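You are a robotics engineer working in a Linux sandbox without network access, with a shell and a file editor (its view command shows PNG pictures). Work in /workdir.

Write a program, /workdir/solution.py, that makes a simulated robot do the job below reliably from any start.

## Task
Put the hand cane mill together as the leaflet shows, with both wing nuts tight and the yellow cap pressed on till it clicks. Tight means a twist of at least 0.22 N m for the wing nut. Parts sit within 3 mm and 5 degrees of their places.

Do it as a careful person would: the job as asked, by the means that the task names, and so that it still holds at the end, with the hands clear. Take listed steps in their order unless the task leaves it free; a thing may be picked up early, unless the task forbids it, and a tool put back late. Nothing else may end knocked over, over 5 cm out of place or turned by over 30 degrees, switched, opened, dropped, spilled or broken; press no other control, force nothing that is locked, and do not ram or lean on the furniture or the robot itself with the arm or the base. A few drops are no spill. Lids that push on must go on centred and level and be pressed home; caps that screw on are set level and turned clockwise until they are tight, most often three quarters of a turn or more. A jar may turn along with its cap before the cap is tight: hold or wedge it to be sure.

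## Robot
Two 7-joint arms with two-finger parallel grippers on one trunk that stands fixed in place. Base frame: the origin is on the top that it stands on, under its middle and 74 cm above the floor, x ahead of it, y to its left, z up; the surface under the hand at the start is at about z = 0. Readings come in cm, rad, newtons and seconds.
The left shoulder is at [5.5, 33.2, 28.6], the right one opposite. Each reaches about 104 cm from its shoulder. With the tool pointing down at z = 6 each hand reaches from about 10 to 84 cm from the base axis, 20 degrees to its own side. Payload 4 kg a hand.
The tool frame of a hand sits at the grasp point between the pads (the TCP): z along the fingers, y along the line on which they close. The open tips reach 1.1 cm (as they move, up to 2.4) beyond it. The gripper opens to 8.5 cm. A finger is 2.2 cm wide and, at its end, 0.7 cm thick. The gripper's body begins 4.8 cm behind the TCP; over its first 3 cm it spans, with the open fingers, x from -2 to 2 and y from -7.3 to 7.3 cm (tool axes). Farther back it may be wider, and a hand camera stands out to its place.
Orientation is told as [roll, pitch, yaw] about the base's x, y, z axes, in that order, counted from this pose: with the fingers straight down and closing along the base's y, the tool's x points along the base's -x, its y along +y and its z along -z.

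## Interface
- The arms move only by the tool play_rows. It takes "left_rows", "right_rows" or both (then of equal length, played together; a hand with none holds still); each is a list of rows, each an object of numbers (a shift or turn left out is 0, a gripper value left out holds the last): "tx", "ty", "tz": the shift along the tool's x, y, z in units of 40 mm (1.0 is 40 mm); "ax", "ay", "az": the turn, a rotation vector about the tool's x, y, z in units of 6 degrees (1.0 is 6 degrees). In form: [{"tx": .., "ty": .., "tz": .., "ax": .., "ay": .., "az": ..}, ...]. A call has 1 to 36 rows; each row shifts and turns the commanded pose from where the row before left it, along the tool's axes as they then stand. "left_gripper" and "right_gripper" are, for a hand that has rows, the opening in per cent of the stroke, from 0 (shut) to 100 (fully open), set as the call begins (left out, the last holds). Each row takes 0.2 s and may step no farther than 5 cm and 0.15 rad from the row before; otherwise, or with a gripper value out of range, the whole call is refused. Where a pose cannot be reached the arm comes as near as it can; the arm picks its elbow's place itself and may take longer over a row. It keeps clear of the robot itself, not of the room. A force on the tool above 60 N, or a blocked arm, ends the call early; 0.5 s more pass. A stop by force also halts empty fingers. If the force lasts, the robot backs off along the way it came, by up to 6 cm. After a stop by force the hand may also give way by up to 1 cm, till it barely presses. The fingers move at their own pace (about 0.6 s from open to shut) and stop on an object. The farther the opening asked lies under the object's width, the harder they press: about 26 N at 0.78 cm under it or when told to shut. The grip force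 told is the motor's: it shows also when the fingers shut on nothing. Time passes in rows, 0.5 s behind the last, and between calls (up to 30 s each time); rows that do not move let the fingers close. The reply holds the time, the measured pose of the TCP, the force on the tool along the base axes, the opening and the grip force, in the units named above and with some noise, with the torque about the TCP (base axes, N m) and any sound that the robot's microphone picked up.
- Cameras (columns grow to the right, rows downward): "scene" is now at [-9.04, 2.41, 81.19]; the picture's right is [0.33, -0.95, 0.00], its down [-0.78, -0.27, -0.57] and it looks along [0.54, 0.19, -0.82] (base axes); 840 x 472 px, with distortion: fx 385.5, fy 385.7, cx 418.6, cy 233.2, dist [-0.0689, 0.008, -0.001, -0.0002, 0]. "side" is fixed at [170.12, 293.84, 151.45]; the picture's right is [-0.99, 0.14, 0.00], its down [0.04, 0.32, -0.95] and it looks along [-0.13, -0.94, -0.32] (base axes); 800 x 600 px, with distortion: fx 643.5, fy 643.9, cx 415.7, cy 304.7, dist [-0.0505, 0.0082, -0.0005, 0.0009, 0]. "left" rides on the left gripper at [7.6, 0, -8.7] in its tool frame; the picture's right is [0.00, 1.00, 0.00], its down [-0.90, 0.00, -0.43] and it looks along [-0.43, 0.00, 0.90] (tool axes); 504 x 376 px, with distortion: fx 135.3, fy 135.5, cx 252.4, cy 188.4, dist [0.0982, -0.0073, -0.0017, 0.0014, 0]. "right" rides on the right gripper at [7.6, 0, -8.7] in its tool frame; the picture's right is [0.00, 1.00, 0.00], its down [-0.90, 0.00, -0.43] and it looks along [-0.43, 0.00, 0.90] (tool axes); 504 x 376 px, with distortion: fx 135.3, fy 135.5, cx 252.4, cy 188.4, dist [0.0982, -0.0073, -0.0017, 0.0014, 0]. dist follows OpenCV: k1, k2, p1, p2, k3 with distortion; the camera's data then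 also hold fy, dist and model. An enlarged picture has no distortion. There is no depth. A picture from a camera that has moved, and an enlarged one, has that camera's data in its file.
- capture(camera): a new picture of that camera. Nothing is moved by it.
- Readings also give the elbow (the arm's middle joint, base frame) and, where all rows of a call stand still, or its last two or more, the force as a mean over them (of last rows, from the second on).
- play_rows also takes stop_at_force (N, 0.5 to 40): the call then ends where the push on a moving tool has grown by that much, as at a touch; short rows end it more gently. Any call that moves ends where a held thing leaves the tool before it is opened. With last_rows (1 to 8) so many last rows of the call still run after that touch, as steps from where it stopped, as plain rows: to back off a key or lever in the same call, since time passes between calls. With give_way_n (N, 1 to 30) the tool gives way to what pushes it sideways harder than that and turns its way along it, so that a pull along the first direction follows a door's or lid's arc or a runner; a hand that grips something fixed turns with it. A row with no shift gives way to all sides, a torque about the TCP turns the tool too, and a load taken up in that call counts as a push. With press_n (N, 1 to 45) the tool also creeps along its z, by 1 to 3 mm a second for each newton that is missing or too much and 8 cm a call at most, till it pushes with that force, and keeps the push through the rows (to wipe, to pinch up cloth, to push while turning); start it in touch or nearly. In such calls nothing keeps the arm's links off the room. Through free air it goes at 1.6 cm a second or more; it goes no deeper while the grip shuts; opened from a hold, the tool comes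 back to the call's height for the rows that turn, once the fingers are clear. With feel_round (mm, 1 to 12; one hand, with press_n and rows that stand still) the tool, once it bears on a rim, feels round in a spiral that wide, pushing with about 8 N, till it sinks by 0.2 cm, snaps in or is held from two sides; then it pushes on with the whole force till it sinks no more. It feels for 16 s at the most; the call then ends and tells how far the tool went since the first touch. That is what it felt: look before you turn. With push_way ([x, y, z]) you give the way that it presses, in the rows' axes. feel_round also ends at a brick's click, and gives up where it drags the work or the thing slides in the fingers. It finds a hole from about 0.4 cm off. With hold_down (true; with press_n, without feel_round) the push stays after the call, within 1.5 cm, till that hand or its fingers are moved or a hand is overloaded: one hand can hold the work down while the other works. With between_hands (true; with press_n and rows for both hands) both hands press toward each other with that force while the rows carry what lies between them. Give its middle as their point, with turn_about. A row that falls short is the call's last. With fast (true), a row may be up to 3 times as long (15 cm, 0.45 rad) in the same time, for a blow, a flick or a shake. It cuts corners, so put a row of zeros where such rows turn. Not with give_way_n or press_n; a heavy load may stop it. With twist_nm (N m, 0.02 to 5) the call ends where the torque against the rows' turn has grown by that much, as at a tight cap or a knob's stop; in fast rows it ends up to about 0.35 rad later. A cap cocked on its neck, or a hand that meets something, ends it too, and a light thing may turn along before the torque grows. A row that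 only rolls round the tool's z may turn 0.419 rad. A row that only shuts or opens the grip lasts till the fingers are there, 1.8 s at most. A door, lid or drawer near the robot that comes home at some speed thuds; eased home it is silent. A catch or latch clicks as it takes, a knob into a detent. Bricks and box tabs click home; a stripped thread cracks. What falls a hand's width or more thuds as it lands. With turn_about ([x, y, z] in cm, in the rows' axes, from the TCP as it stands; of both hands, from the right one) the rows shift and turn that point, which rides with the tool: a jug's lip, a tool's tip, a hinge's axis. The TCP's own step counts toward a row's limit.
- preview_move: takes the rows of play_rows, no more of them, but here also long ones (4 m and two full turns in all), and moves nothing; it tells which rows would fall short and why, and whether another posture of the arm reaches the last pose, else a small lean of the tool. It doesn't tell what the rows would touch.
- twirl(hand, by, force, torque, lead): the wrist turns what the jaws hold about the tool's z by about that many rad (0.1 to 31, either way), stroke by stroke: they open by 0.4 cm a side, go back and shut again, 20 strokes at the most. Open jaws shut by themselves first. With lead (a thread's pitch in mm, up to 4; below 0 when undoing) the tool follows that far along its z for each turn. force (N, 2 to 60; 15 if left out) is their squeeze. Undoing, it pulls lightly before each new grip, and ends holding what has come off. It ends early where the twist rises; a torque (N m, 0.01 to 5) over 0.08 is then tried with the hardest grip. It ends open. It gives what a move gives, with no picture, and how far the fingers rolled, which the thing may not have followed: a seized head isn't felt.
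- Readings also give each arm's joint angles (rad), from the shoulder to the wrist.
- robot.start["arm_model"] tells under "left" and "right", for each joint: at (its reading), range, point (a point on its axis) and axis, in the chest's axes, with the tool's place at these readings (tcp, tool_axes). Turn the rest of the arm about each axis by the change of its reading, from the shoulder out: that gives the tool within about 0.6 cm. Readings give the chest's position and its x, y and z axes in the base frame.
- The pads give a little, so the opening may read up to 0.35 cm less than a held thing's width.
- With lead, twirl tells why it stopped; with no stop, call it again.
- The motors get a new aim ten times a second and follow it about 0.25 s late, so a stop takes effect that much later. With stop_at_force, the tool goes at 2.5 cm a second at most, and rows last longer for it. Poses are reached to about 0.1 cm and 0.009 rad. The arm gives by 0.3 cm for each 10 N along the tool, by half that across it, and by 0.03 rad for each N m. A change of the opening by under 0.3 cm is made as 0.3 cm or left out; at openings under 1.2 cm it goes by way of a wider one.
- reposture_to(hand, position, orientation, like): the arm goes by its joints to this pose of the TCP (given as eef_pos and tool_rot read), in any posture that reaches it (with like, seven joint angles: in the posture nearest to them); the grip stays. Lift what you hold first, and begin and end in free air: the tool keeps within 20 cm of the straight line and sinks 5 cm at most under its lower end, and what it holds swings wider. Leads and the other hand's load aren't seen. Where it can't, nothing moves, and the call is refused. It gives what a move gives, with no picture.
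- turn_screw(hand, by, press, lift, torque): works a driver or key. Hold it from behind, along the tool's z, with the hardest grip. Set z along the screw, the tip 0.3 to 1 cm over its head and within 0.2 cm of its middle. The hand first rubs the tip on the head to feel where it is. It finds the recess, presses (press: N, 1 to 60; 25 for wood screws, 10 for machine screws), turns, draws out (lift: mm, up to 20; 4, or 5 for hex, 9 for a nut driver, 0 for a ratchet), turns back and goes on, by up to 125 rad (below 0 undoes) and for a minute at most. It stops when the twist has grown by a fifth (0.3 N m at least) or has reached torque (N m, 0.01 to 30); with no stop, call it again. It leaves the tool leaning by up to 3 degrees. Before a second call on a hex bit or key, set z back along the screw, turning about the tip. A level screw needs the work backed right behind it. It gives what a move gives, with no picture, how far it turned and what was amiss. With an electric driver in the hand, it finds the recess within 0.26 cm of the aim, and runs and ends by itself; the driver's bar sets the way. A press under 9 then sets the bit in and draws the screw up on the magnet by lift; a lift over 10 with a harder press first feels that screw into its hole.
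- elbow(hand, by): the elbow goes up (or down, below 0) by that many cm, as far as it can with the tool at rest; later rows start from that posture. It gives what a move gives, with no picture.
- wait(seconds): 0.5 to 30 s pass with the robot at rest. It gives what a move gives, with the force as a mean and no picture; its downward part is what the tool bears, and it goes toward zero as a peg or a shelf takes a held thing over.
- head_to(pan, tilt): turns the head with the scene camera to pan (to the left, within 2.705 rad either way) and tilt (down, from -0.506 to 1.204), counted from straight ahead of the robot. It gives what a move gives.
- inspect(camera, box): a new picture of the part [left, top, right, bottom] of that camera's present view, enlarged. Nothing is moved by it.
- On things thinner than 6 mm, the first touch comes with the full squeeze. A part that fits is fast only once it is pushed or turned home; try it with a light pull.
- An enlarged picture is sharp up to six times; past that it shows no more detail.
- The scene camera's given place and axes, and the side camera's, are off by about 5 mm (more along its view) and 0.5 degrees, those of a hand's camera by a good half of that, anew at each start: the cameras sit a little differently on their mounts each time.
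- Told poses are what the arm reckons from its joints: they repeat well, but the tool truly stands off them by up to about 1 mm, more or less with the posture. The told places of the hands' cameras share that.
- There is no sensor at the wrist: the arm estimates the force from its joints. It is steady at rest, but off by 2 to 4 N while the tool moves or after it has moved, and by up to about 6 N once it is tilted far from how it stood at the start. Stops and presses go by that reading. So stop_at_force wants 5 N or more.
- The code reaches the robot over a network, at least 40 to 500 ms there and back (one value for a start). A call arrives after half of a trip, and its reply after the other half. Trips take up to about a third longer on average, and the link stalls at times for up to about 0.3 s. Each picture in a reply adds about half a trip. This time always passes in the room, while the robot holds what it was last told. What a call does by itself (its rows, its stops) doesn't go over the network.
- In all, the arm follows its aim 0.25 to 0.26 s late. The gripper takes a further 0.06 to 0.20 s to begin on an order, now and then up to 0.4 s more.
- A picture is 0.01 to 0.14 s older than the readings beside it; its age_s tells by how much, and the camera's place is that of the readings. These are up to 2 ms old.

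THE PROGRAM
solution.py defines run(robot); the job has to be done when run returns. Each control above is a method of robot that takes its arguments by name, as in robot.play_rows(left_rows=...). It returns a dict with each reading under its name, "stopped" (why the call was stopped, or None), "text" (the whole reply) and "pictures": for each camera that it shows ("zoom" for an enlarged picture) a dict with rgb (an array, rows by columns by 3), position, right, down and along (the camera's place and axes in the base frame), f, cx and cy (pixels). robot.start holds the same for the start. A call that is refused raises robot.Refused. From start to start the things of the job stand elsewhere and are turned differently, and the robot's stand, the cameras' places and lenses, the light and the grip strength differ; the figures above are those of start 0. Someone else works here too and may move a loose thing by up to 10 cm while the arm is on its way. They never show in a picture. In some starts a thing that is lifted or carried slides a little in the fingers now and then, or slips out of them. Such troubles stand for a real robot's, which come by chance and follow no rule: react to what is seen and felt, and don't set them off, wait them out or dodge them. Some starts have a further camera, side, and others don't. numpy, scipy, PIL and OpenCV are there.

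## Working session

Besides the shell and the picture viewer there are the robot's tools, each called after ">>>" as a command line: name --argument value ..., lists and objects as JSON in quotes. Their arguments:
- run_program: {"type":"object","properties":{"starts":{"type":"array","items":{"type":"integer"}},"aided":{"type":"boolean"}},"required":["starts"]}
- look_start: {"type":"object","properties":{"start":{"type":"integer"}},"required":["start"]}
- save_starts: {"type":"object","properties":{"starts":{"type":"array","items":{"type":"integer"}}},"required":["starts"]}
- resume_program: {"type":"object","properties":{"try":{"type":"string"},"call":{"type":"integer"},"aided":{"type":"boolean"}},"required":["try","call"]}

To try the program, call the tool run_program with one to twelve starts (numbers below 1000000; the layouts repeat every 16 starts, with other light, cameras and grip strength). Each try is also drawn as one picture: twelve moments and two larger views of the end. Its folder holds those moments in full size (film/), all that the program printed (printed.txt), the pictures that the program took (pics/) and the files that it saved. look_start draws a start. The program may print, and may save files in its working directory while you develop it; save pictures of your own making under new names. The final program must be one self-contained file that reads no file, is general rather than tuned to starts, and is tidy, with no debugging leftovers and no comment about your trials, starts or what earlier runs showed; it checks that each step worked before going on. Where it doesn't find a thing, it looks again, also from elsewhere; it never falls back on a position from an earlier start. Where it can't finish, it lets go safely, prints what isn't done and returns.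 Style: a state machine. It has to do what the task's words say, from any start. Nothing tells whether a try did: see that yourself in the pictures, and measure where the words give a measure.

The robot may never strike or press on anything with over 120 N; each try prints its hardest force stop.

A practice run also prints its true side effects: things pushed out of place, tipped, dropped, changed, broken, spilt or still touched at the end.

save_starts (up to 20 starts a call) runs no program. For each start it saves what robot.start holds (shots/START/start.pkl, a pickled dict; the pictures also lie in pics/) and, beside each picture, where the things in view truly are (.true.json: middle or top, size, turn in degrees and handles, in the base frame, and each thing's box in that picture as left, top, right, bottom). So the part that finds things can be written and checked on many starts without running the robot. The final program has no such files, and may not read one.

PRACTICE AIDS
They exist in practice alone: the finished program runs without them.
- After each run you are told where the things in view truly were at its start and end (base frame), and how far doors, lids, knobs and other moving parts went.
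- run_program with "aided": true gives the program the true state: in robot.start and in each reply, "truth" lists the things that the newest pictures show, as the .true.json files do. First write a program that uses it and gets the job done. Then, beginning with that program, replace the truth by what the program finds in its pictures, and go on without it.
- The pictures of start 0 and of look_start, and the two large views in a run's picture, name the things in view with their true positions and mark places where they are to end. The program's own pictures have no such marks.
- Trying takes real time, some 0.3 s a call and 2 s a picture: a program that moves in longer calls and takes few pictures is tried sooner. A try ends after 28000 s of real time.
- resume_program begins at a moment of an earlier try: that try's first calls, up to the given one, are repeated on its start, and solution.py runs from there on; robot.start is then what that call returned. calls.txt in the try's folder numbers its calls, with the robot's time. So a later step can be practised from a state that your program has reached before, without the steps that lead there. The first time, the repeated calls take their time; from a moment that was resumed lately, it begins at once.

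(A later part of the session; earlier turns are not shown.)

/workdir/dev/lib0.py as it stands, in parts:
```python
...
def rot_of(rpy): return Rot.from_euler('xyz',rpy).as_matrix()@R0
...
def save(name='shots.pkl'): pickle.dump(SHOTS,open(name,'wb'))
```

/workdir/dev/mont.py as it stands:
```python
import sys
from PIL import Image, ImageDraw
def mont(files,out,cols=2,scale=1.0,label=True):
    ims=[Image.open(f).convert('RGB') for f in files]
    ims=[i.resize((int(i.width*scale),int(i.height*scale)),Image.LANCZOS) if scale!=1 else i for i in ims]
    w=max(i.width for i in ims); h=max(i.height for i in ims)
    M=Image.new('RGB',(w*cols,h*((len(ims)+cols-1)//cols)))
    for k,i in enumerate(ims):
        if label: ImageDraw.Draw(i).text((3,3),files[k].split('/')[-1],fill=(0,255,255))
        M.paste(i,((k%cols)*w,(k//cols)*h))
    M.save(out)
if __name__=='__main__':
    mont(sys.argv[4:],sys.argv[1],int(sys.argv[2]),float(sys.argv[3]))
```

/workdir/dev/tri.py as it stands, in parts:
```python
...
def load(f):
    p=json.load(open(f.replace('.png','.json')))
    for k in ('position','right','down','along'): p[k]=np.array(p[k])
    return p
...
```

```bash
cd /workdir; head -5 runs/006_start2/printed.txt; ls runs/006_start2/pics/*zoom.png | wc -l; python3 dev/mont.py /tmp/a.png 4 0.9 $(ls runs/006_start2/pics/*zoom.png | sed -n '1,2p;5,8p;21,30p')
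```

```text
jump [-0.08 -0.18  0.    1.72 -0.    1.6  -2.46] [-0.101, -0.176, -0.009, 1.716, -0.002, 1.6, -2.447] err [0.   0.03 0.02] [ 0.001 -0.001  0.004] dt 15.0 13.1
jump [ 0.13 -0.09  0.    1.98  0.    1.25 -2.68] [0.225, -0.093, 0.086, 1.977, 0.009, 1.253, -2.683] err [-0.    0.    0.04] [ 0.001 -0.003 -0.002] dt 17.4 2.5
jump [ 0.36  0.48  0.    1.45  0.1   1.64 -2.91] [0.384, 0.482, 0.045, 1.445, 0.091, 1.642, -2.896] err [ 0.03 -0.03 -0.01] [0.003 0.001 0.002] dt 2.8 1.9
jump [ 0.    0.06  0.    1.83  0.    1.25 -1.57] [0.014, 0.065, 0.016, 1.826, 0.002, 1.253, -1.571] err [ 0.02  0.04 -0.03] [0.003 0.002 0.001] dt 5.2 4.0
jump [-0.63  0.28  0.    1.72 -0.33  1.39 -0.84] [-0.607, 0.278, 0.037, 1.724, -0.335, 1.398, -0.826] err [-0.05  0.04 -0.02] [-0.002 -0.002 -0.   ] dt 3.4 2.5
30
```

View /tmp/a.png

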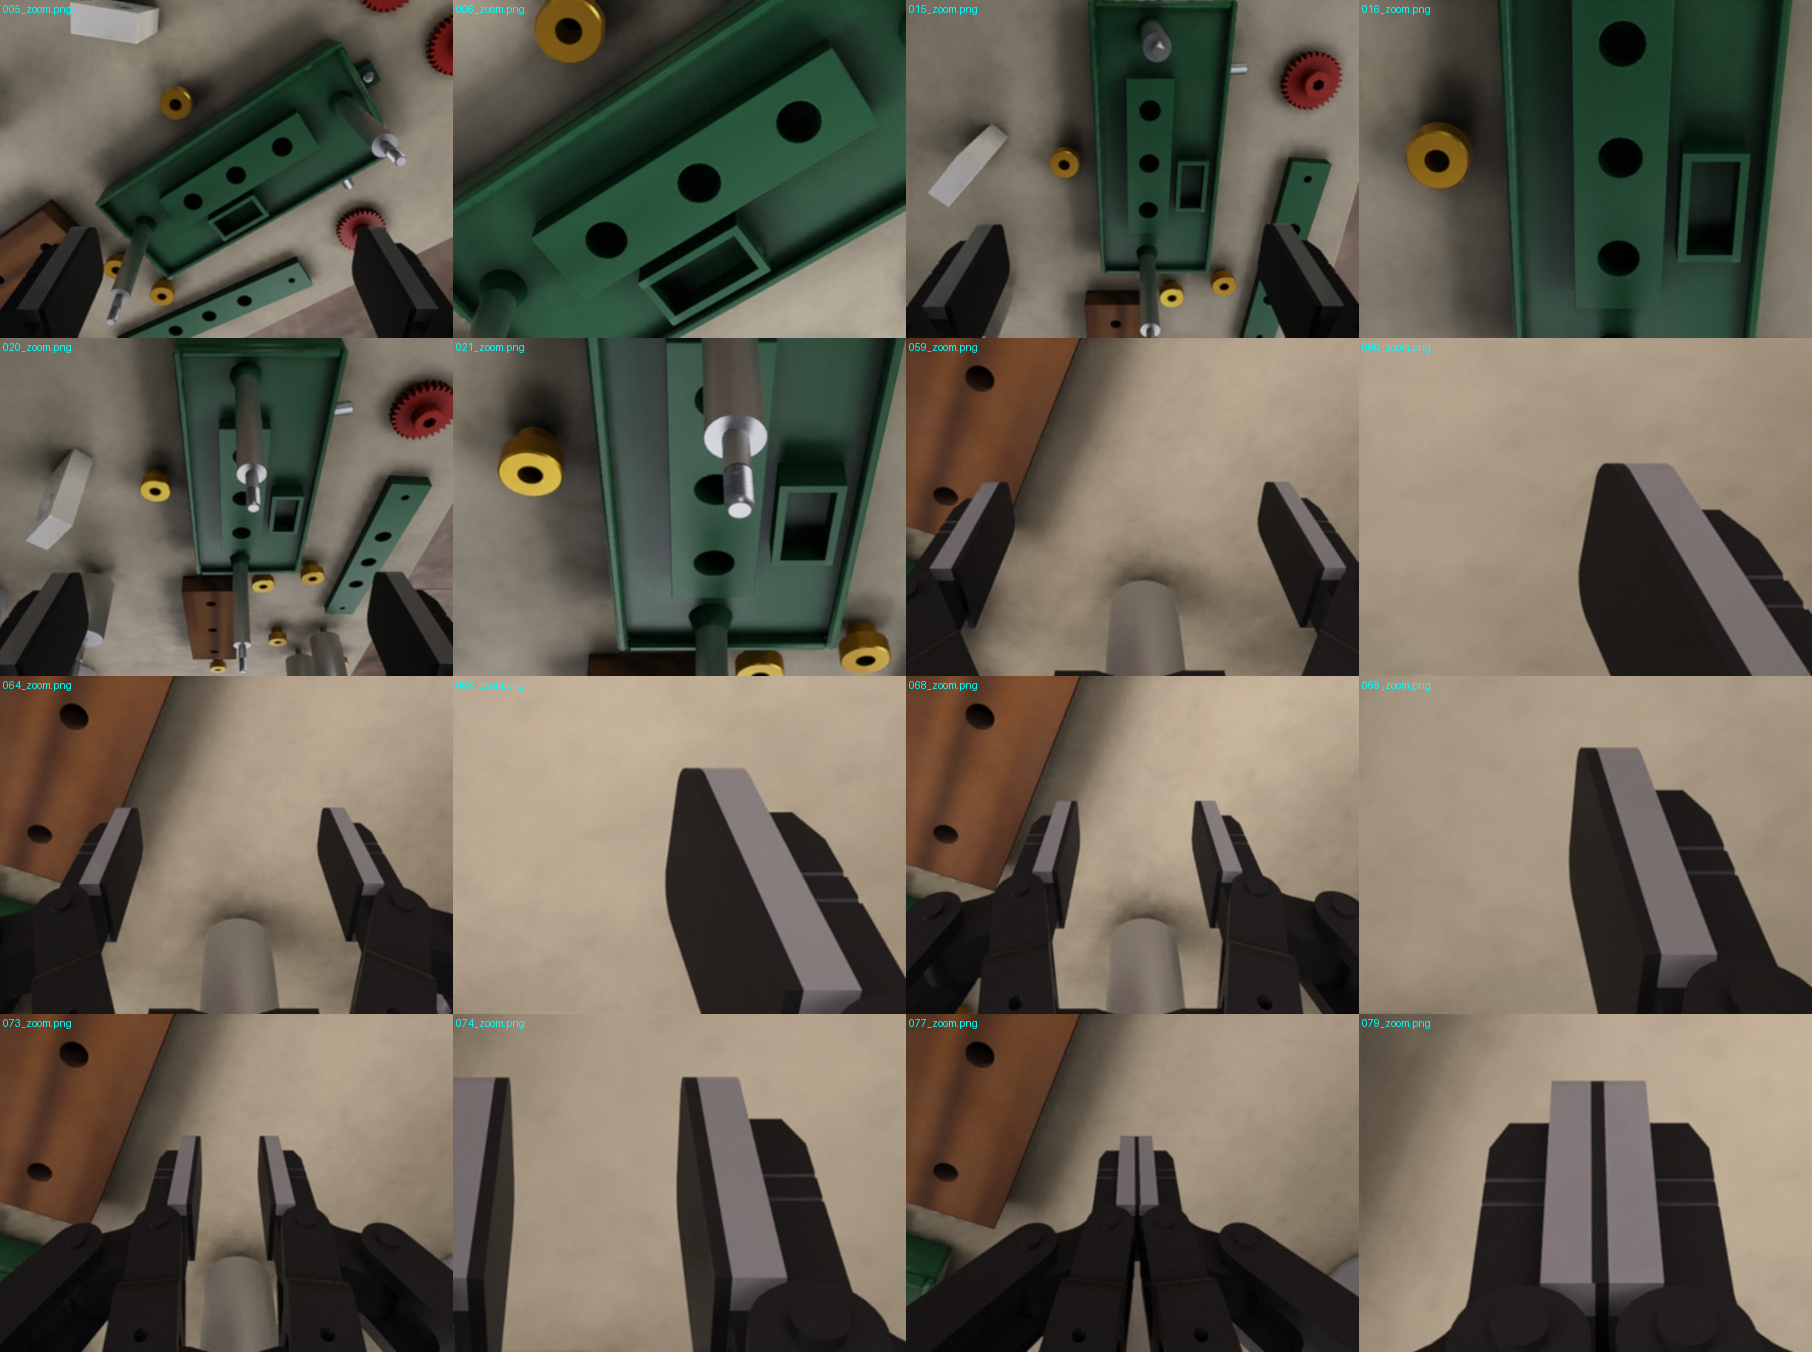

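```bash
cd /workdir/dev; python3 -c "
from lib0 import *
np.set_printoptions(precision=4,suppress=True,linewidth=200)
for s in range(8):
    d=pickle.load(open(f'../shots/{s}/start.pkl','rb'))
    for side in('left','right'):
        p=d['pictures'][side]; R=rot_of(d[side+'_tool_rot']); P=np.array(d[side+'_eef_pos'])
        print(s,side,R.T@(p['position']-P),R.T@p['right'],R.T@p['along'],p['f'],p['fy'],p['cx'],p['cy'],p['dist'])
for z in pickle.load(open('../runs/006_start2/shots.pkl','rb'))[::2]:
    R=z['R'];print(z['side'],R.T@(z['position']-z['P']),R.T@z['right'],R.T@z['along'],z['f'],z['cx'],z['cy'],z['age_s'])
"
```

```text
0 left [ 7.59  0.   -8.58] [ 0.0006  1.     -0.0006] [-0.4314  0.0007  0.9022] 135.3 135.5 252.4 188.4 [ 0.0982 -0.0073 -0.0017  0.0014  0.    ]
0 right [ 7.6926 -0.06   -8.7254] [ 0.0009  1.     -0.0007] [-0.4307  0.0009  0.9025] 135.3 135.5 252.4 188.4 [ 0.0982 -0.0073 -0.0017  0.0014  0.    ]
1 left [ 7.6499  0.0753 -8.64  ] [-0.0005  1.     -0.0007] [-0.4295  0.0003  0.9031] 135.3 135.5 252.4 188.4 [ 0.0982 -0.0073 -0.0017  0.0014  0.    ]
1 right [ 7.59 -0.06 -8.72] [ 0.0012  1.     -0.0017] [-0.4302  0.0019  0.9028] 135.3 135.5 252.4 188.4 [ 0.0982 -0.0073 -0.0017  0.0014  0.    ]
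2 left [ 7.71 -0.05 -8.58] [-0.0009  1.      0.0004] [-0.4298 -0.0008  0.9029] 135.3 135.5 252.4 188.4 [ 0.0982 -0.0073 -0.0017  0.0014  0.    ]
2 right [ 7.6326  0.0774 -8.7051] [-0.      1.     -0.0002] [-0.43    0.0002  0.9028] 135.3 135.5 252.4 188.4 [ 0.0982 -0.0073 -0.0017  0.0014  0.    ]
3 left [ 7.62 -0.05 -8.6 ] [-0.0009  1.     -0.0012] [-0.4314  0.0007  0.9022] 135.3 135.5 252.4 188.4 [ 0.0982 -0.0073 -0.0017  0.0014  0.    ]
3 right [ 7.73  0.04 -8.71] [-0.0001  1.     -0.001 ] [-0.431   0.0009  0.9023] 135.3 135.5 252.4 188.4 [ 0.0982 -0.0073 -0.0017  0.0014  0.    ]
4 left [ 7.6301 -0.0247 -8.62  ] [-0.0003  1.     -0.0012] [-0.4295  0.001   0.903 ] 135.3 135.5 252.4 188.4 [ 0.0982 -0.0073 -0.0017  0.0014  0.    ]
4 right [ 7.66  0.11 -8.71] [ 0.0011  1.     -0.0005] [-0.4301  0.0009  0.9028] 135.3 135.5 252.4 188.4 [ 0.0982 -0.0073 -0.0017  0.0014  0.    ]
5 left [ 7.65 -0.04 -8.61] [-0.0009  1.     -0.0003] [-0.4299 -0.0001  0.903 ] 135.3 135.5 252.4 188.4 [ 0.0982 -0.0073 -0.0017  0.0014  0.    ]
5 right [ 7.62  0.07 -8.71] [-0.0019  1.     -0.0011] [-0.4299  0.0003  0.9029] 135.3 135.5 252.4 188.4 [ 0.0982 -0.0073 -0.0017  0.0014  0.    ]
6 left [ 7.6199  0.0552 -8.61  ] [-0.0011  1.     -0.002 ] [-0.4304  0.0012  0.9026] 135.3 135.5 252.4 188.4 [ 0.0982 -0.0073 -0.0017  0.0014  0.    ]
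6 right [ 7.6026 -0.1025 -8.7254] [ 0.0007  1.     -0.0008] [-0.4294  0.001   0.9032] 135.3 135.5 252.4 188.4 [ 0.0982 -0.0073 -0.0017  0.0014  0.    ]
7 left [ 7.69 -0.02 -8.59] [-0.0002  1.     -0.0005] [-0.43    0.0004  0.9028] 135.3 135.5 252.4 188.4 [ 0.0982 -0.0073 -0.0017  0.0014  0.    ]
7 right [ 7.57  0.11 -8.71] [ 0.0001  1.     -0.0005] [-0.4296  0.0004  0.903 ] 135.3 135.5 252.4 188.4 [ 0.0982 -0.0073 -0.0017  0.0014  0.    ]
left [ 7.6628 -0.0808 -8.57  ] [-0.0008  0.9999 -0.0004] [-0.4296 -0.      0.903 ] 416.0 253.7 190.4 0.046
left [ 7.648  -0.0315 -8.6018] [-0.0007  1.      0.0008] [-0.4294 -0.0011  0.9031] 370.6 253.6 189.9 0.035
left [ 7.616  -0.0736 -8.6071] [-0.0005  1.      0.0013] [-0.4296 -0.0014  0.903 ] 416.0 253.7 187.3 0.043
left [ 7.6261 -0.0178 -8.5669] [-0.0004  1.      0.0026] [-0.4287 -0.0026  0.9034] 466.9 253.7 190.7 0.045
left [ 7.5092  0.0368 -8.5834] [-0.0003  0.9999  0.0014] [-0.4299 -0.0014  0.903 ] 395.1 253.6 191.5 0.047
left [ 7.6069  0.0196 -8.575 ] [-0.0009  1.      0.0004] [-0.4312 -0.0007  0.9023] 419.5 252.2 188.9 0.052
left [ 7.6406  0.0233 -8.6009] [-0.0003  1.     -0.0006] [-0.4312  0.0003  0.9023] 392.0 252.2 190.0 0.023
left [ 7.6528  0.0543 -8.5852] [ 0.0002  1.     -0.001 ] [-0.4303  0.0009  0.9027] 416.0 253.7 190.4 0.033
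left [ 7.6888  0.0506 -8.623 ] [-0.0005  1.     -0.0006] [-0.4304  0.0004  0.9027] 466.6 253.7 187.4 0.053
left [ 7.698   0.0092 -8.5654] [-0.0009  1.     -0.0005] [-0.4299  0.      0.9029] 416.0 253.7 190.4 0.044
right [ 7.533  -0.0562 -8.7228] [-0.0012  1.      0.0006] [-0.4311 -0.001   0.9023] 400.6 252.3 86.3 0.035
right [ 7.533  -0.0562 -8.7228] [-0.0012  1.      0.0006] [-0.4311 -0.0012  0.9023] 400.6 252.3 86.3 0.045
right [ 7.533  -0.0562 -8.7228] [-0.0012  1.      0.0006] [-0.4312 -0.0011  0.9023] 400.6 252.3 86.3 0.049
right [ 7.533  -0.0562 -8.7228] [-0.0012  1.      0.0006] [-0.4311 -0.0012  0.9023] 400.6 252.3 86.3 0.029
right [ 7.533  -0.0562 -8.7228] [-0.0012  1.      0.0006] [-0.431  -0.0011  0.9023] 400.6 252.3 86.3 0.043
```

```bash
mkdir -p /workdir/src; cd /workdir/src; cat > a_geom.py <<'EOF'
import math

import cv2
import numpy as np
from scipy.spatial import ConvexHull
from scipy.spatial.transform import Rotation

# ----------------------------------------------------------------------------------------------
# Geometry. Lengths are in cm, angles in rad, poses are 4 x 4 matrices.
# ----------------------------------------------------------------------------------------------
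PI = math.pi
UP = np.array([0.0, 0.0, 1.0])


def shift(x=0.0, y=0.0, z=0.0):
    pose = np.eye(4)
    pose[:3, 3] = x, y, z
    return pose


def turn(x=0.0, y=0.0, z=0.0):
    """The pose of a rotation vector."""
    pose = np.eye(4)
    pose[:3, :3] = cv2.Rodrigues(np.array([x, y, z], float))[0]
    return pose


def inverse(pose):
    back = np.eye(4)
    back[:3, :3] = pose[:3, :3].T
    back[:3, 3] = -pose[:3, :3].T @ pose[:3, 3]
    return back


def apply(pose, points):
    return np.asarray(points, float) @ pose[:3, :3].T + pose[:3, 3]


def rotvec(pose):
    return Rotation.from_matrix(pose[:3, :3]).as_rotvec()


def unit(vectors):
    vectors = np.asarray(vectors, float)
    return vectors / np.maximum(np.linalg.norm(vectors, axis=-1, keepdims=True), 1e-12)


def wrap(angle, period=2 * PI):
    return (angle + period / 2) % period - period / 2


def heading(vector):
    return math.atan2(vector[1], vector[0])


def ring(radius, z, sides=24, phase=0.0, x=0.0, y=0.0):
    angles = phase + np.arange(sides) * 2 * PI / sides
    return np.c_[x + radius * np.cos(angles), y + radius * np.sin(angles), np.full(sides, float(z))]


class Shape:
    """A body made of convex solids, with lines drawn on it (the rims of holes)."""

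    def __init__(self):
        self.solids = []
        self.corners = []
        self.edges = np.zeros((0, 13))  # two ends, the normals of both faces, sharp or not

    def hull(self, points, drawn=True):
        points = np.asarray(points, float)
        hull = ConvexHull(points)
        planes = hull.equations
        self.solids.append(planes[np.unique(planes.round(4) + 0.0, axis=0, return_index=True)[1]])
        self.corners.append(points[hull.vertices])
        rows = []
        for i, (triangle, neighbours) in enumerate(zip(hull.simplices, hull.neighbors)):
            for k, j in enumerate(neighbours):
                bend = planes[i, :3] @ planes[j, :3]
                if drawn and i < j and bend < 0.99999:
                    a, b = points[np.delete(triangle, k)]
                    rows.append([*a, *b, *planes[i, :3], *planes[j, :3], bend < 0.8])
        if rows:
            self.edges = np.vstack([self.edges, rows])
        return self

    def box(self, xs, ys, zs, drawn=True):
        return self.hull([(x, y, z) for x in xs for y in ys for z in zs], drawn)

    def lathe(self, profile, sides=24, drawn=True, **place):
        """A convex solid of revolution about z from its (radius, z) profile."""
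        return self.hull(np.vstack([ring(r, z, sides, **place) for r, z in profile]), drawn)

    def outline(self, points, normal):
        points = np.asarray(points, float)
        rows = [[*a, *b, *normal, *normal, 1] for a, b in zip(points, np.roll(points, 1, axis=0))]
        self.edges = np.vstack([self.edges, rows])
        return self

    def hides(self, eye, points, skin=0.03):
        """Which points this body hides from the eye (both in its own frame)."""
        hidden = np.zeros(len(points), bool)
        for planes in self.solids:
            start = planes[:, :3] @ eye + planes[:, 3] + skin
            rate = (points - eye) @ planes[:, :3].T
            rate[np.abs(rate) < 1e-9] = 1e-9
            crossing = -start / rate
            enters = np.where(rate < 0, crossing, 0).max(1)
            leaves = np.where(rate > 0, crossing, 1).min(1)
            hidden |= enters < leaves
        return hidden

    def seen_edges(self, eye, spacing):
        """Points and directions along the edges that show from the eye, spaced by that angle."""
        a, b = self.edges[:, 0:3], self.edges[:, 3:6]
        sight = eye - a
        first = (self.edges[:, 6:9] * sight).sum(1) > 0
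        second = (self.edges[:, 9:12] * sight).sum(1) > 0
        shows = (first != second) | (first & (self.edges[:, 12] > 0))
        a, along, sight = a[shows], (b - a)[shows], sight[shows]
        lengths = np.linalg.norm(np.cross(along, sight), axis=1) / (sight ** 2).sum(1) + 1e-9
        ends = np.cumsum(lengths)
        at = np.arange(spacing / 2, ends[-1] if len(ends) else 0, spacing)
        edge = np.searchsorted(ends, at)
        points = a[edge] + along[edge] * (1 - (ends[edge] - at) / lengths[edge])[:, None]
        free = ~self.hides(eye, points)
        return points[free], unit(along[edge][free])
EOF
cat > b_vision.py <<'EOF'
from a_geom import *  # DEV


# ----------------------------------------------------------------------------------------------
# Pictures, and fitting shapes to their edges
# ----------------------------------------------------------------------------------------------
def camera_pose(data):
    pose = shift(*data["position"])
    axes = np.column_stack([data["right"], data["down"], data["along"]])
    pose[:3, :3] = Rotation.from_matrix(axes).as_matrix()
    return pose


class View:
    """An enlarged picture with its camera's pose and the bodies that may stand in its way."""

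    def __init__(self, data, pose, screens=()):
        self.rgb = data["rgb"]
        self.focal, self.middle = data["f"], np.array([data["cx"], data["cy"]])
        self.pose = pose
        self.screens = list(screens)
        self.size = np.array(self.rgb.shape[1::-1])
        self.smooth = cv2.GaussianBlur(self.rgb.astype(np.float32), (0, 0), 0.8)
        self.tensors = {}

    @property
    def eye(self):
        return self.pose[:3, 3]

    def pixels(self, points):
        local = (np.asarray(points, float) - self.eye) @ self.pose[:3, :3]
        return self.middle + self.focal * local[..., :2] / np.maximum(local[..., 2:], 1e-3)

    def rays(self, pixels):
        flat = (np.asarray(pixels, float) - self.middle) / self.focal
        return np.concatenate([flat, np.ones_like(flat[..., :1])], -1) @ self.pose[:3, :3].T

    def on_level(self, pixels, z):
        rays = self.rays(pixels)
        return self.eye + rays * ((z - self.eye[2]) / np.minimum(rays[..., 2:], -1e-3))

    def holds(self, pixels, border=3):
        return ((pixels > border) & (pixels < self.size - 1 - border)).all(-1)

    def sample(self, pixels, image=None):
        pixels = np.asarray(pixels, np.float32)
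        return cv2.remap(self.smooth if image is None else image, pixels[..., 0], pixels[..., 1],
                         cv2.INTER_LINEAR, borderMode=cv2.BORDER_REPLICATE)

    def clear(self, points, screens=()):
        """Which points lie in the picture with nothing known in front of them."""
        free = self.holds(self.pixels(points))
        for shape, pose in [*self.screens, *screens]:
            back = inverse(pose)
            free &= ~shape.hides(apply(back, self.eye), apply(back, points))
        return free

    def trace(self, shape, pose, spacing=4.0, screens=()):
        """The shape's visible edge points in the base frame, their pixels and their normals there."""
        points, along = shape.seen_edges(apply(inverse(pose), self.eye), spacing / self.focal)
        points, along = apply(pose, points), along @ pose[:3, :3].T
        free = self.clear(points, screens)
        points, along = points[free], along[free]
        pixels = self.pixels(points)
        tangents = unit(self.pixels(points + 0.01 * along) - pixels)
        return points, pixels, tangents[:, ::-1] * (1, -1)

    def edges_across(self, pixels, normals, reach):
        """Where the colour changes along each normal: offsets in pixels, and how clearly (0 to 1)."""
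        steps = np.arange(-reach - 2, reach + 3)
        line = pixels[:, None] + steps[None, :, None] * normals[:, None]
        tangents = normals[:, None, ::-1] * (1, -1)
        colour = sum(self.sample(line + k * tangents) for k in (-2, 0, 2)) / 3
        change = np.linalg.norm(colour[:, 2:] - colour[:, :-2], axis=2) / 2
        before, at, after = change[:, :-2], change[:, 1:-1], change[:, 2:]
        peaks = (at >= before) & (at > after)
        offsets = steps[2:-2] + np.where(peaks, (after - before) / np.maximum(4 * at - 2 * before - 2 * after, 1e-6), 0)
        contrast = at / (2.0 + 0.02 * colour[:, 2:-2].mean(2))
        return offsets, peaks * contrast ** 2 / (1 + contrast ** 2) * (1 + 0.15 * np.log1p(contrast))


def settle(slopes, offsets, strengths, spreads, stiffness):
    """The small change of parameters that draws the edge points onto the picture's edges."""
    change = np.zeros(slopes.shape[1])
    for spread in spreads:
        pull = strengths * np.exp(-0.5 * ((offsets - (slopes @ change)[:, None]) / spread) ** 2)
        total = pull.sum(1)
        weights = total / (total + 0.15)
        aims = (pull * offsets).sum(1) / (total + 1e-9)
        normal = slopes.T @ (slopes * weights[:, None]) + np.diag(stiffness * spread ** 2)
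        change = np.linalg.solve(normal, slopes.T @ (weights * aims))
    return change, normal
EOF
cat > ../dev/meas.py <<'EOF'
import sys,pickle; sys.path[:0]=['/workdir/src','/workdir/dev']
from b_vision import *
from PIL import Image
np.set_printoptions(precision=3,suppress=True,linewidth=200)
def draw(view,items,scale=2,col=(255,0,255)):
    im=cv2.resize(view.rgb,None,fx=scale,fy=scale,interpolation=cv2.INTER_CUBIC).copy()
    for shape,pose in items:
        _,px,_=view.trace(shape,pose,3.0)
        for u,v in (px+0.5)*scale-0.5: cv2.circle(im,(int(round(u)),int(round(v))),0,col,-1)
    return im
def tile(ims,cols,out):
    h=max(i.shape[0] for i in ims);w=max(i.shape[1] for i in ims)
    M=np.zeros((h*((len(ims)+cols-1)//cols),w*cols,3),np.uint8)
    for k,i in enumerate(ims): M[k//cols*h:k//cols*h+i.shape[0],k%cols*w:k%cols*w+i.shape[1]]=i
    Image.fromarray(M).save(out)
def bundle(build,x0,sig,reaches=(12,8,5,3,3),verbose=True):
    """build(x)-> list of (view,campose,shape,pose); shape topology must not depend on x; numeric slopes via edge ends"""
    x=np.array(x0,float); sig=np.array(sig,float)
    for reach in reaches:
        items=build(x); pert=[build(x+np.eye(len(x))[k]*1e-3) for k in range(len(x))]
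        S=[];O=[];W=[];cnt=[]
        for n,(view,cp,shape,pose) in enumerate(items):
            view.pose=cp
            pts,px,nr=view.trace(shape,pose,3.0)
            if len(pts)==0: cnt.append(0); continue
            loc=apply(inverse(pose),pts); a=shape.edges[:,:3]; d=shape.edges[:,3:6]-a
            t=np.clip(((loc[:,None]-a)*d).sum(2)/(d*d).sum(1),0,1); dist=np.linalg.norm(a+t[...,None]*d-loc[:,None],axis=2); e=dist.argmin(1); t=t[np.arange(len(e)),e]
            sl=[]
            from scipy.spatial import cKDTree
            for k in range(len(x)):
                _,cp2,sh2,pose2=pert[k][n]
                if sh2 is shape: l2=loc
                else:
                    tr=cKDTree(np.vstack(sh2.corners+[sh2.edges[:,:3],sh2.edges[:,3:6]])); A=tr.data[tr.query(a[e])[1]]; B=tr.data[tr.query(a[e]+d[e])[1]]
                    l2=A+t[:,None]*(B-A)
                view.pose=cp2; sl.append(((view.pixels(apply(pose2,l2))-px)*nr).sum(1)/1e-3)
            view.pose=cp
            o,w=view.edges_across(px,nr,reach); S.append(np.array(sl).T);O.append(o);W.append(w);cnt.append(len(o))
        S=np.vstack(S);O=np.vstack(O);W=np.vstack(W)
        ch,N=settle(S,O,W,np.geomspace(reach/2,max(0.7,reach/6),12),1/sig**2)
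        x+=ch
    r=O-(S@ch)[:,None]; k=(W*np.exp(-r**2/2)).argmax(1); rr=r[np.arange(len(k)),k]; ok=(np.abs(rr)<1.5)&(W[np.arange(len(k)),k]>0.3)
    if verbose: print('support',ok.mean().round(3),'rms',np.sqrt((rr[ok]**2).mean()).round(3),[round(float(c.mean()),2) for c in np.split(ok,np.cumsum(cnt)[:-1]) if len(c)])
    return x,np.sqrt(np.diag(np.linalg.inv(N)))
def toolpose(z):
    T=np.eye(4);T[:3,:3]=z['R'];T[:3,3]=z['P'];return T
MOUNT=np.eye(4);MOUNT[:3,:3]=Rotation.from_matrix(np.array([[0,1,0],[-0.9028,0,-0.43],[-0.43,0,0.9028]]).T).as_matrix();MOUNT[:3,3]=7.62,0,-8.65
EOF
cat > ../dev/m1.py <<'EOF'
from meas import *
Z=[z for z in pickle.load(open('/workdir/runs/006_start2/shots.pkl','rb')) if z['tag'].startswith('base')]
V=[View(z,camera_pose(z)) for z in Z]
def holes(sp,r):
    s=Shape()
    for k in(-1,0,1): s.outline(ring(r,0,24,x=k*sp),UP)
    return s
for mode in(0,1):
    base=[camera_pose(z) if mode==0 else toolpose(z)@MOUNT for z in Z]
    def build(x):
        s=holes(x[4],x[5]); P=shift(*x[:3])@turn(z=x[3]); C=shift(*x[6:9])@turn(*x[9:12])
        return [(v,b@C,s,P) for v,b in zip(V,base)]
    x,e=bundle(build,[39.3,25.3,5.5,PI/2,5.5,1.1,0,0,0,0,0,0],[1,1,1,.1,.1,.1,.3,.3,.3,.01,.01,.01],(30,20,12,8,5,3,3))
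    print(x,e)
    for v,cp,s,P in build(x): v.pose=cp
    tile([draw(v,[(s,P)],1) for v in V[1::2]],4,f'/tmp/a{mode}.png')
    # per-view residual shifts
    for n in range(1,len(V),2):
        v,cp,s,P=build(x)[n]
        y,_=bundle(lambda y:[(v,cp,s,shift(*y)@P)],[0,0,0],[1,1,1],(5,3),False); print(y)
EOF
cd ../dev; time python3 m1.py
```

```text
support 0.946 rms 0.44 [1.0, 1.0, 1.0, 1.0, 1.0, 1.0, 0.66, 0.72, 1.0, 1.0, 1.0, 1.0, 0.99, 1.0, 1.0, 1.0, 0.77, 0.7, 1.0, 1.0]
[39.852 24.971  4.505  1.577  5.452  1.021 -0.111  0.181 -0.217  0.001  0.003 -0.003] [0.009 0.006 0.014 0.004 0.035 0.007 0.039 0.04  0.229 0.001 0.001 0.004]
[-0.028 -0.001  0.002]
[ 0.017 -0.001  0.036]
[-0.014  0.005  0.008]
[ 0.016 -0.029 -0.018]
[ 0.002 -0.027  0.012]
[0.04  0.008 0.082]
[ 0.011 -0.008 -0.025]
[ 0.001  0.016 -0.009]
[0.001 0.014 0.013]
[-0.014  0.019  0.006]
support 0.939 rms 0.511 [1.0, 1.0, 1.0, 1.0, 1.0, 1.0, 0.68, 0.62, 1.0, 1.0, 1.0, 1.0, 0.99, 1.0, 1.0, 1.0, 0.76, 0.68, 1.0, 1.0]
[39.936 24.991  4.61   1.577  5.458  1.022 -0.027  0.167 -0.284  0.001  0.    -0.004] [0.009 0.006 0.014 0.004 0.035 0.007 0.04  0.041 0.231 0.001 0.001 0.004]
[-0.048  0.014  0.032]
[ 0.026 -0.005 -0.003]
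[ 0.013 -0.01  -0.008]
[0.027 0.026 0.087]
[-0.017  0.025  0.023]
[ 0.026 -0.001  0.063]
[-0.019 -0.012 -0.043]
[ 0.026  0.004 -0.008]
[ 0.013 -0.009  0.004]
[-0.017  0.028  0.003]
real	0m3.905s
user	0m3.736s
sys	0m0.188s
```

```bash
cd /workdir/dev; cat > m2.py <<'EOF'
from meas import *
Z=[z for z in pickle.load(open('/workdir/runs/006_start2/shots.pkl','rb')) if z['tag'].startswith('base')]
V=[View(z,camera_pose(z)) for z in Z]
base=[camera_pose(z) for z in Z]
names='x y yaw cx cy cz rx ry rz sp rh zb bx by tx ty0 ty1 tz px pr pz sr sz kx ky ka kb kz kw'.split()
x0=dict(x=39.85,y=24.97,yaw=1.577,cx=-.11,cy=.18,cz=-.2,rx=.001,ry=.003,rz=-.003,sp=5.45,rh=1.02,zb=4.5,bx=8.3,by=2.0,tx=14.7,ty0=-6.8,ty1=5.0,tz=3.5,px=12.4,pr=0.9,pz=15,sr=.4,sz=18.3,kx=-2.75,ky=-3.8,ka=2.95,kb=1.55,kz=4.2,kw=0.35)
def model(p):
    s=Shape()
    for k in(-1,0,1): s.outline(ring(p['rh'],p['zb'],24,x=k*p['sp']),UP)
    s.box((-p['bx'],p['bx']),(-p['by'],p['by']),(2.0,p['zb']))
    s.box((-p['tx'],p['tx']),(p['ty0'],p['ty1']),(0,2.0),False)
    s.outline([(-p['tx'],p['ty0'],p['tz']),(p['tx'],p['ty0'],p['tz']),(p['tx'],p['ty1'],p['tz']),(-p['tx'],p['ty1'],p['tz'])],UP)
    for k in(-1,1):
        s.lathe([(p['pr'],5),(p['pr'],p['pz'])],x=k*p['px']); s.lathe([(p['sr'],p['pz']+.02),(p['sr'],p['sz'])],x=k*p['px'])
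    for w in(0,p['kw']): s.outline([(p['kx']+a*(p['ka']-w),p['ky']+b*(p['kb']-w),p['kz']) for a,b in((1,1),(1,-1),(-1,-1),(-1,1))],UP)
    return s
def build(x):
    p=dict(zip(names,x)); s=model(p); P=shift(p['x'],p['y'])@turn(z=p['yaw']); C=shift(*x[3:6])@turn(*x[6:9])
    return [(v,b@C,s,P) for v,b in zip(V,base)]
x=np.array([x0[n] for n in names])
if len(sys.argv)>1:
    x,e=bundle(build,x,[1,1,.1,.3,.3,.3,.01,.01,.01]+[.3]*20,(16,12,8,5,3,3))
    print({n:round(float(a),3) for n,a in zip(names,x)})
it=build(x)
for v,cp,s,P in it: v.pose=cp
tile([draw(it[k][0],[it[k][2:]],1.8) for k in(2,6,8,14)],2,'/tmp/a.png')
EOF
time python3 m2.py 1
```

```text
support 0.866 rms 0.544 [0.83, 0.87, 0.8, 0.96, 0.9, 0.96, 0.88, 0.85, 0.92, 0.85, 0.85, 0.85, 0.87, 0.84, 0.84, 0.96, 0.83, 0.85, 0.81, 0.83]
{'x': 39.891, 'y': 24.963, 'yaw': 1.572, 'cx': -0.01, 'cy': 0.154, 'cz': -0.989, 'rx': 0.001, 'ry': 0.0, 'rz': 0.001, 'sp': 5.574, 'rh': 1.045, 'zb': 4.46, 'bx': 8.622, 'by': 2.232, 'tx': 14.657, 'ty0': -7.156, 'ty1': 5.425, 'tz': 3.626, 'px': 12.672, 'pr': 0.915, 'pz': 14.289, 'sr': 0.398, 'sz': 18.493, 'kx': -2.555, 'ky': -3.967, 'ka': 2.79, 'kb': 1.735, 'kz': 4.474, 'kw': 0.0}
real	0m8.657s
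user	0m9.516s
sys	0m0.172s
```

View /tmp/a.png

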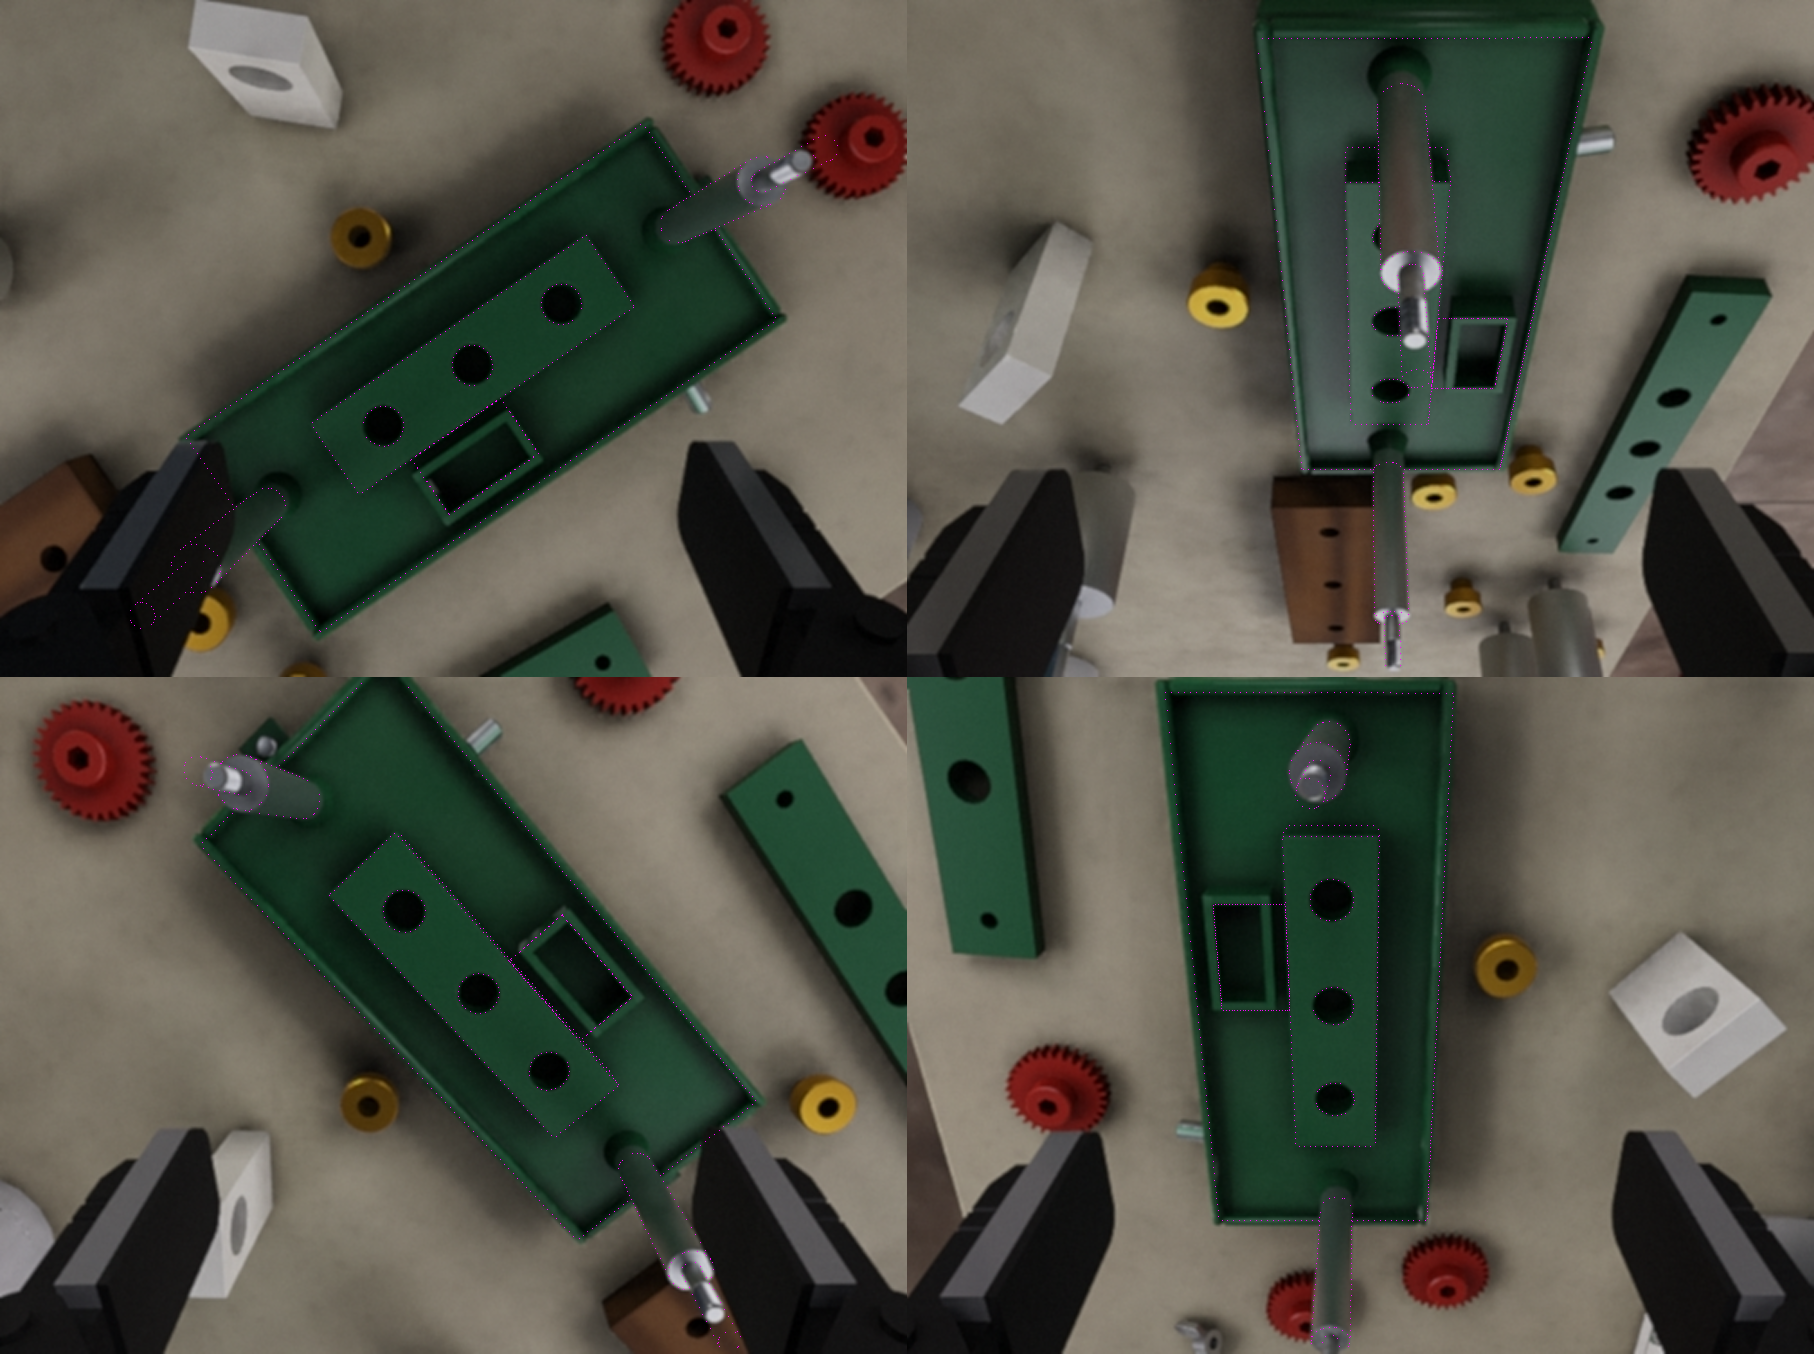

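```bash
cd /workdir/dev; cat > m2.py <<'EOF'
from meas import *
Z=[z for z in pickle.load(open('/workdir/runs/006_start2/shots.pkl','rb')) if z['tag'].startswith('base')]
V=[View(z,camera_pose(z)) for z in Z]
base=[camera_pose(z) for z in Z]
x0=dict(x=39.85,y=24.97,yaw=1.575,cx=-.11,cy=.18,cz=-.2,rx=.001,ry=.003,rz=-.003,sp=5.45,rh=1.02,zb=4.5,bx=8.45,by=2.2,tx=14.7,ty0=-7.2,ty1=5.5,tz=3.5,px=12.4,pr=0.9,pz=14.4,sr=.4,sz=17.3,kx=-2.75,ky=-4.15,ka=3.0,kb=1.6,kz=4.5,kw=0.42,qx=57.1,qy=9.1,qa=math.radians(-94),qh=1.02,qs=0.47)
names=list(x0)
def model(p):
    s=Shape()
    for k in(-1,0,1): s.outline(ring(p['rh'],p['zb'],24,x=k*p['sp']),UP)
    s.box((-p['bx'],p['bx']),(-p['by'],p['by']),(2.5,p['zb']),False)
    s.outline([(a*p['bx'],b*p['by'],p['zb']) for a,b in((1,1),(1,-1),(-1,-1),(-1,1))],UP)
    s.outline([(-p['tx'],p['ty0'],p['tz']),(p['tx'],p['ty0'],p['tz']),(p['tx'],p['ty1'],p['tz']),(-p['tx'],p['ty1'],p['tz'])],UP)
    for k in(-1,1):
        s.lathe([(p['pr'],5),(p['pr'],p['pz'])],x=k*p['px']); s.lathe([(p['sr'],p['pz']+.02),(p['sr'],p['sz']-.1),(p['sr']-.1,p['sz'])],x=k*p['px'])
    for w in(0,p['kw']): s.outline([(p['kx']+a*(p['ka']-w),p['ky']+b*(p['kb']-w),p['kz']) for a,b in((1,1),(1,-1),(-1,-1),(-1,1))],UP)
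    return s
def plate(p):
    s=Shape().box((-14.5,14.5),(-2.2,2.2),(0,1.4))
    for k in(-1,0,1): s.outline(ring(p['qh'],1.4,24,x=k*p['sp']),UP)
    for k in(-1,1): s.outline(ring(p['qs'],1.4,24,x=k*p['px']),UP)
    return s
def build(x):
    p=dict(zip(names,x)); s=model(p); P=shift(p['x'],p['y'])@turn(z=p['yaw']); C=shift(*x[3:6])@turn(*x[6:9]); q=plate(p); Q=shift(p['qx'],p['qy'])@turn(z=p['qa'])
    return [(v,b@C,s,P) for v,b in zip(V,base)]+[(v,b@C,q,Q) for v,b in list(zip(V,base))[::2]]
x=np.array([x0[n] for n in names])
x,e=bundle(build,x,[1,1,.1,.3,.3,.3,.01,.01,.01]+[.3]*25,(8,6,5,3,3,3))
print({n:round(float(a),3) for n,a in zip(names,x)})
it=build(x)
for v,cp,s,P in it: v.pose=cp
tile([draw(it[k][0],[it[k][2:],it[-1][2:]],1.8) for k in(4,7,0,15)],2,'/tmp/a.png')
EOF
time python3 m2.py 1
```

```text
support 0.929 rms 0.518 [0.91, 0.97, 0.85, 0.98, 0.89, 0.98, 0.89, 0.87, 0.91, 0.97, 0.91, 0.97, 0.92, 0.96, 0.91, 0.98, 0.88, 0.96, 0.87, 0.98, 0.99, 1.0, 0.62, 0.97, 0.98, 1.0, 1.0, 0.99, 0.92]
{'x': 39.877, 'y': 24.963, 'yaw': 1.571, 'cx': 0.02, 'cy': -0.008, 'cz': -0.62, 'rx': -0.005, 'ry': -0.001, 'rz': 0.001, 'sp': 5.511, 'rh': 1.033, 'zb': 4.556, 'bx': 8.525, 'by': 2.211, 'tx': 14.919, 'ty0': -7.057, 'ty1': 5.362, 'tz': 3.776, 'px': 12.553, 'pr': 0.908, 'pz': 14.169, 'sr': 0.394, 'sz': 16.966, 'kx': -2.743, 'ky': -4.272, 'ka': 2.975, 'kb': 1.362, 'kz': 4.568, 'kw': -0.0, 'qx': 56.921, 'qy': 9.101, 'qa': -1.646, 'qh': 0.967, 'qs': 0.389}
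real	0m10.476s
user	0m11.326s
sys	0m0.152s
```

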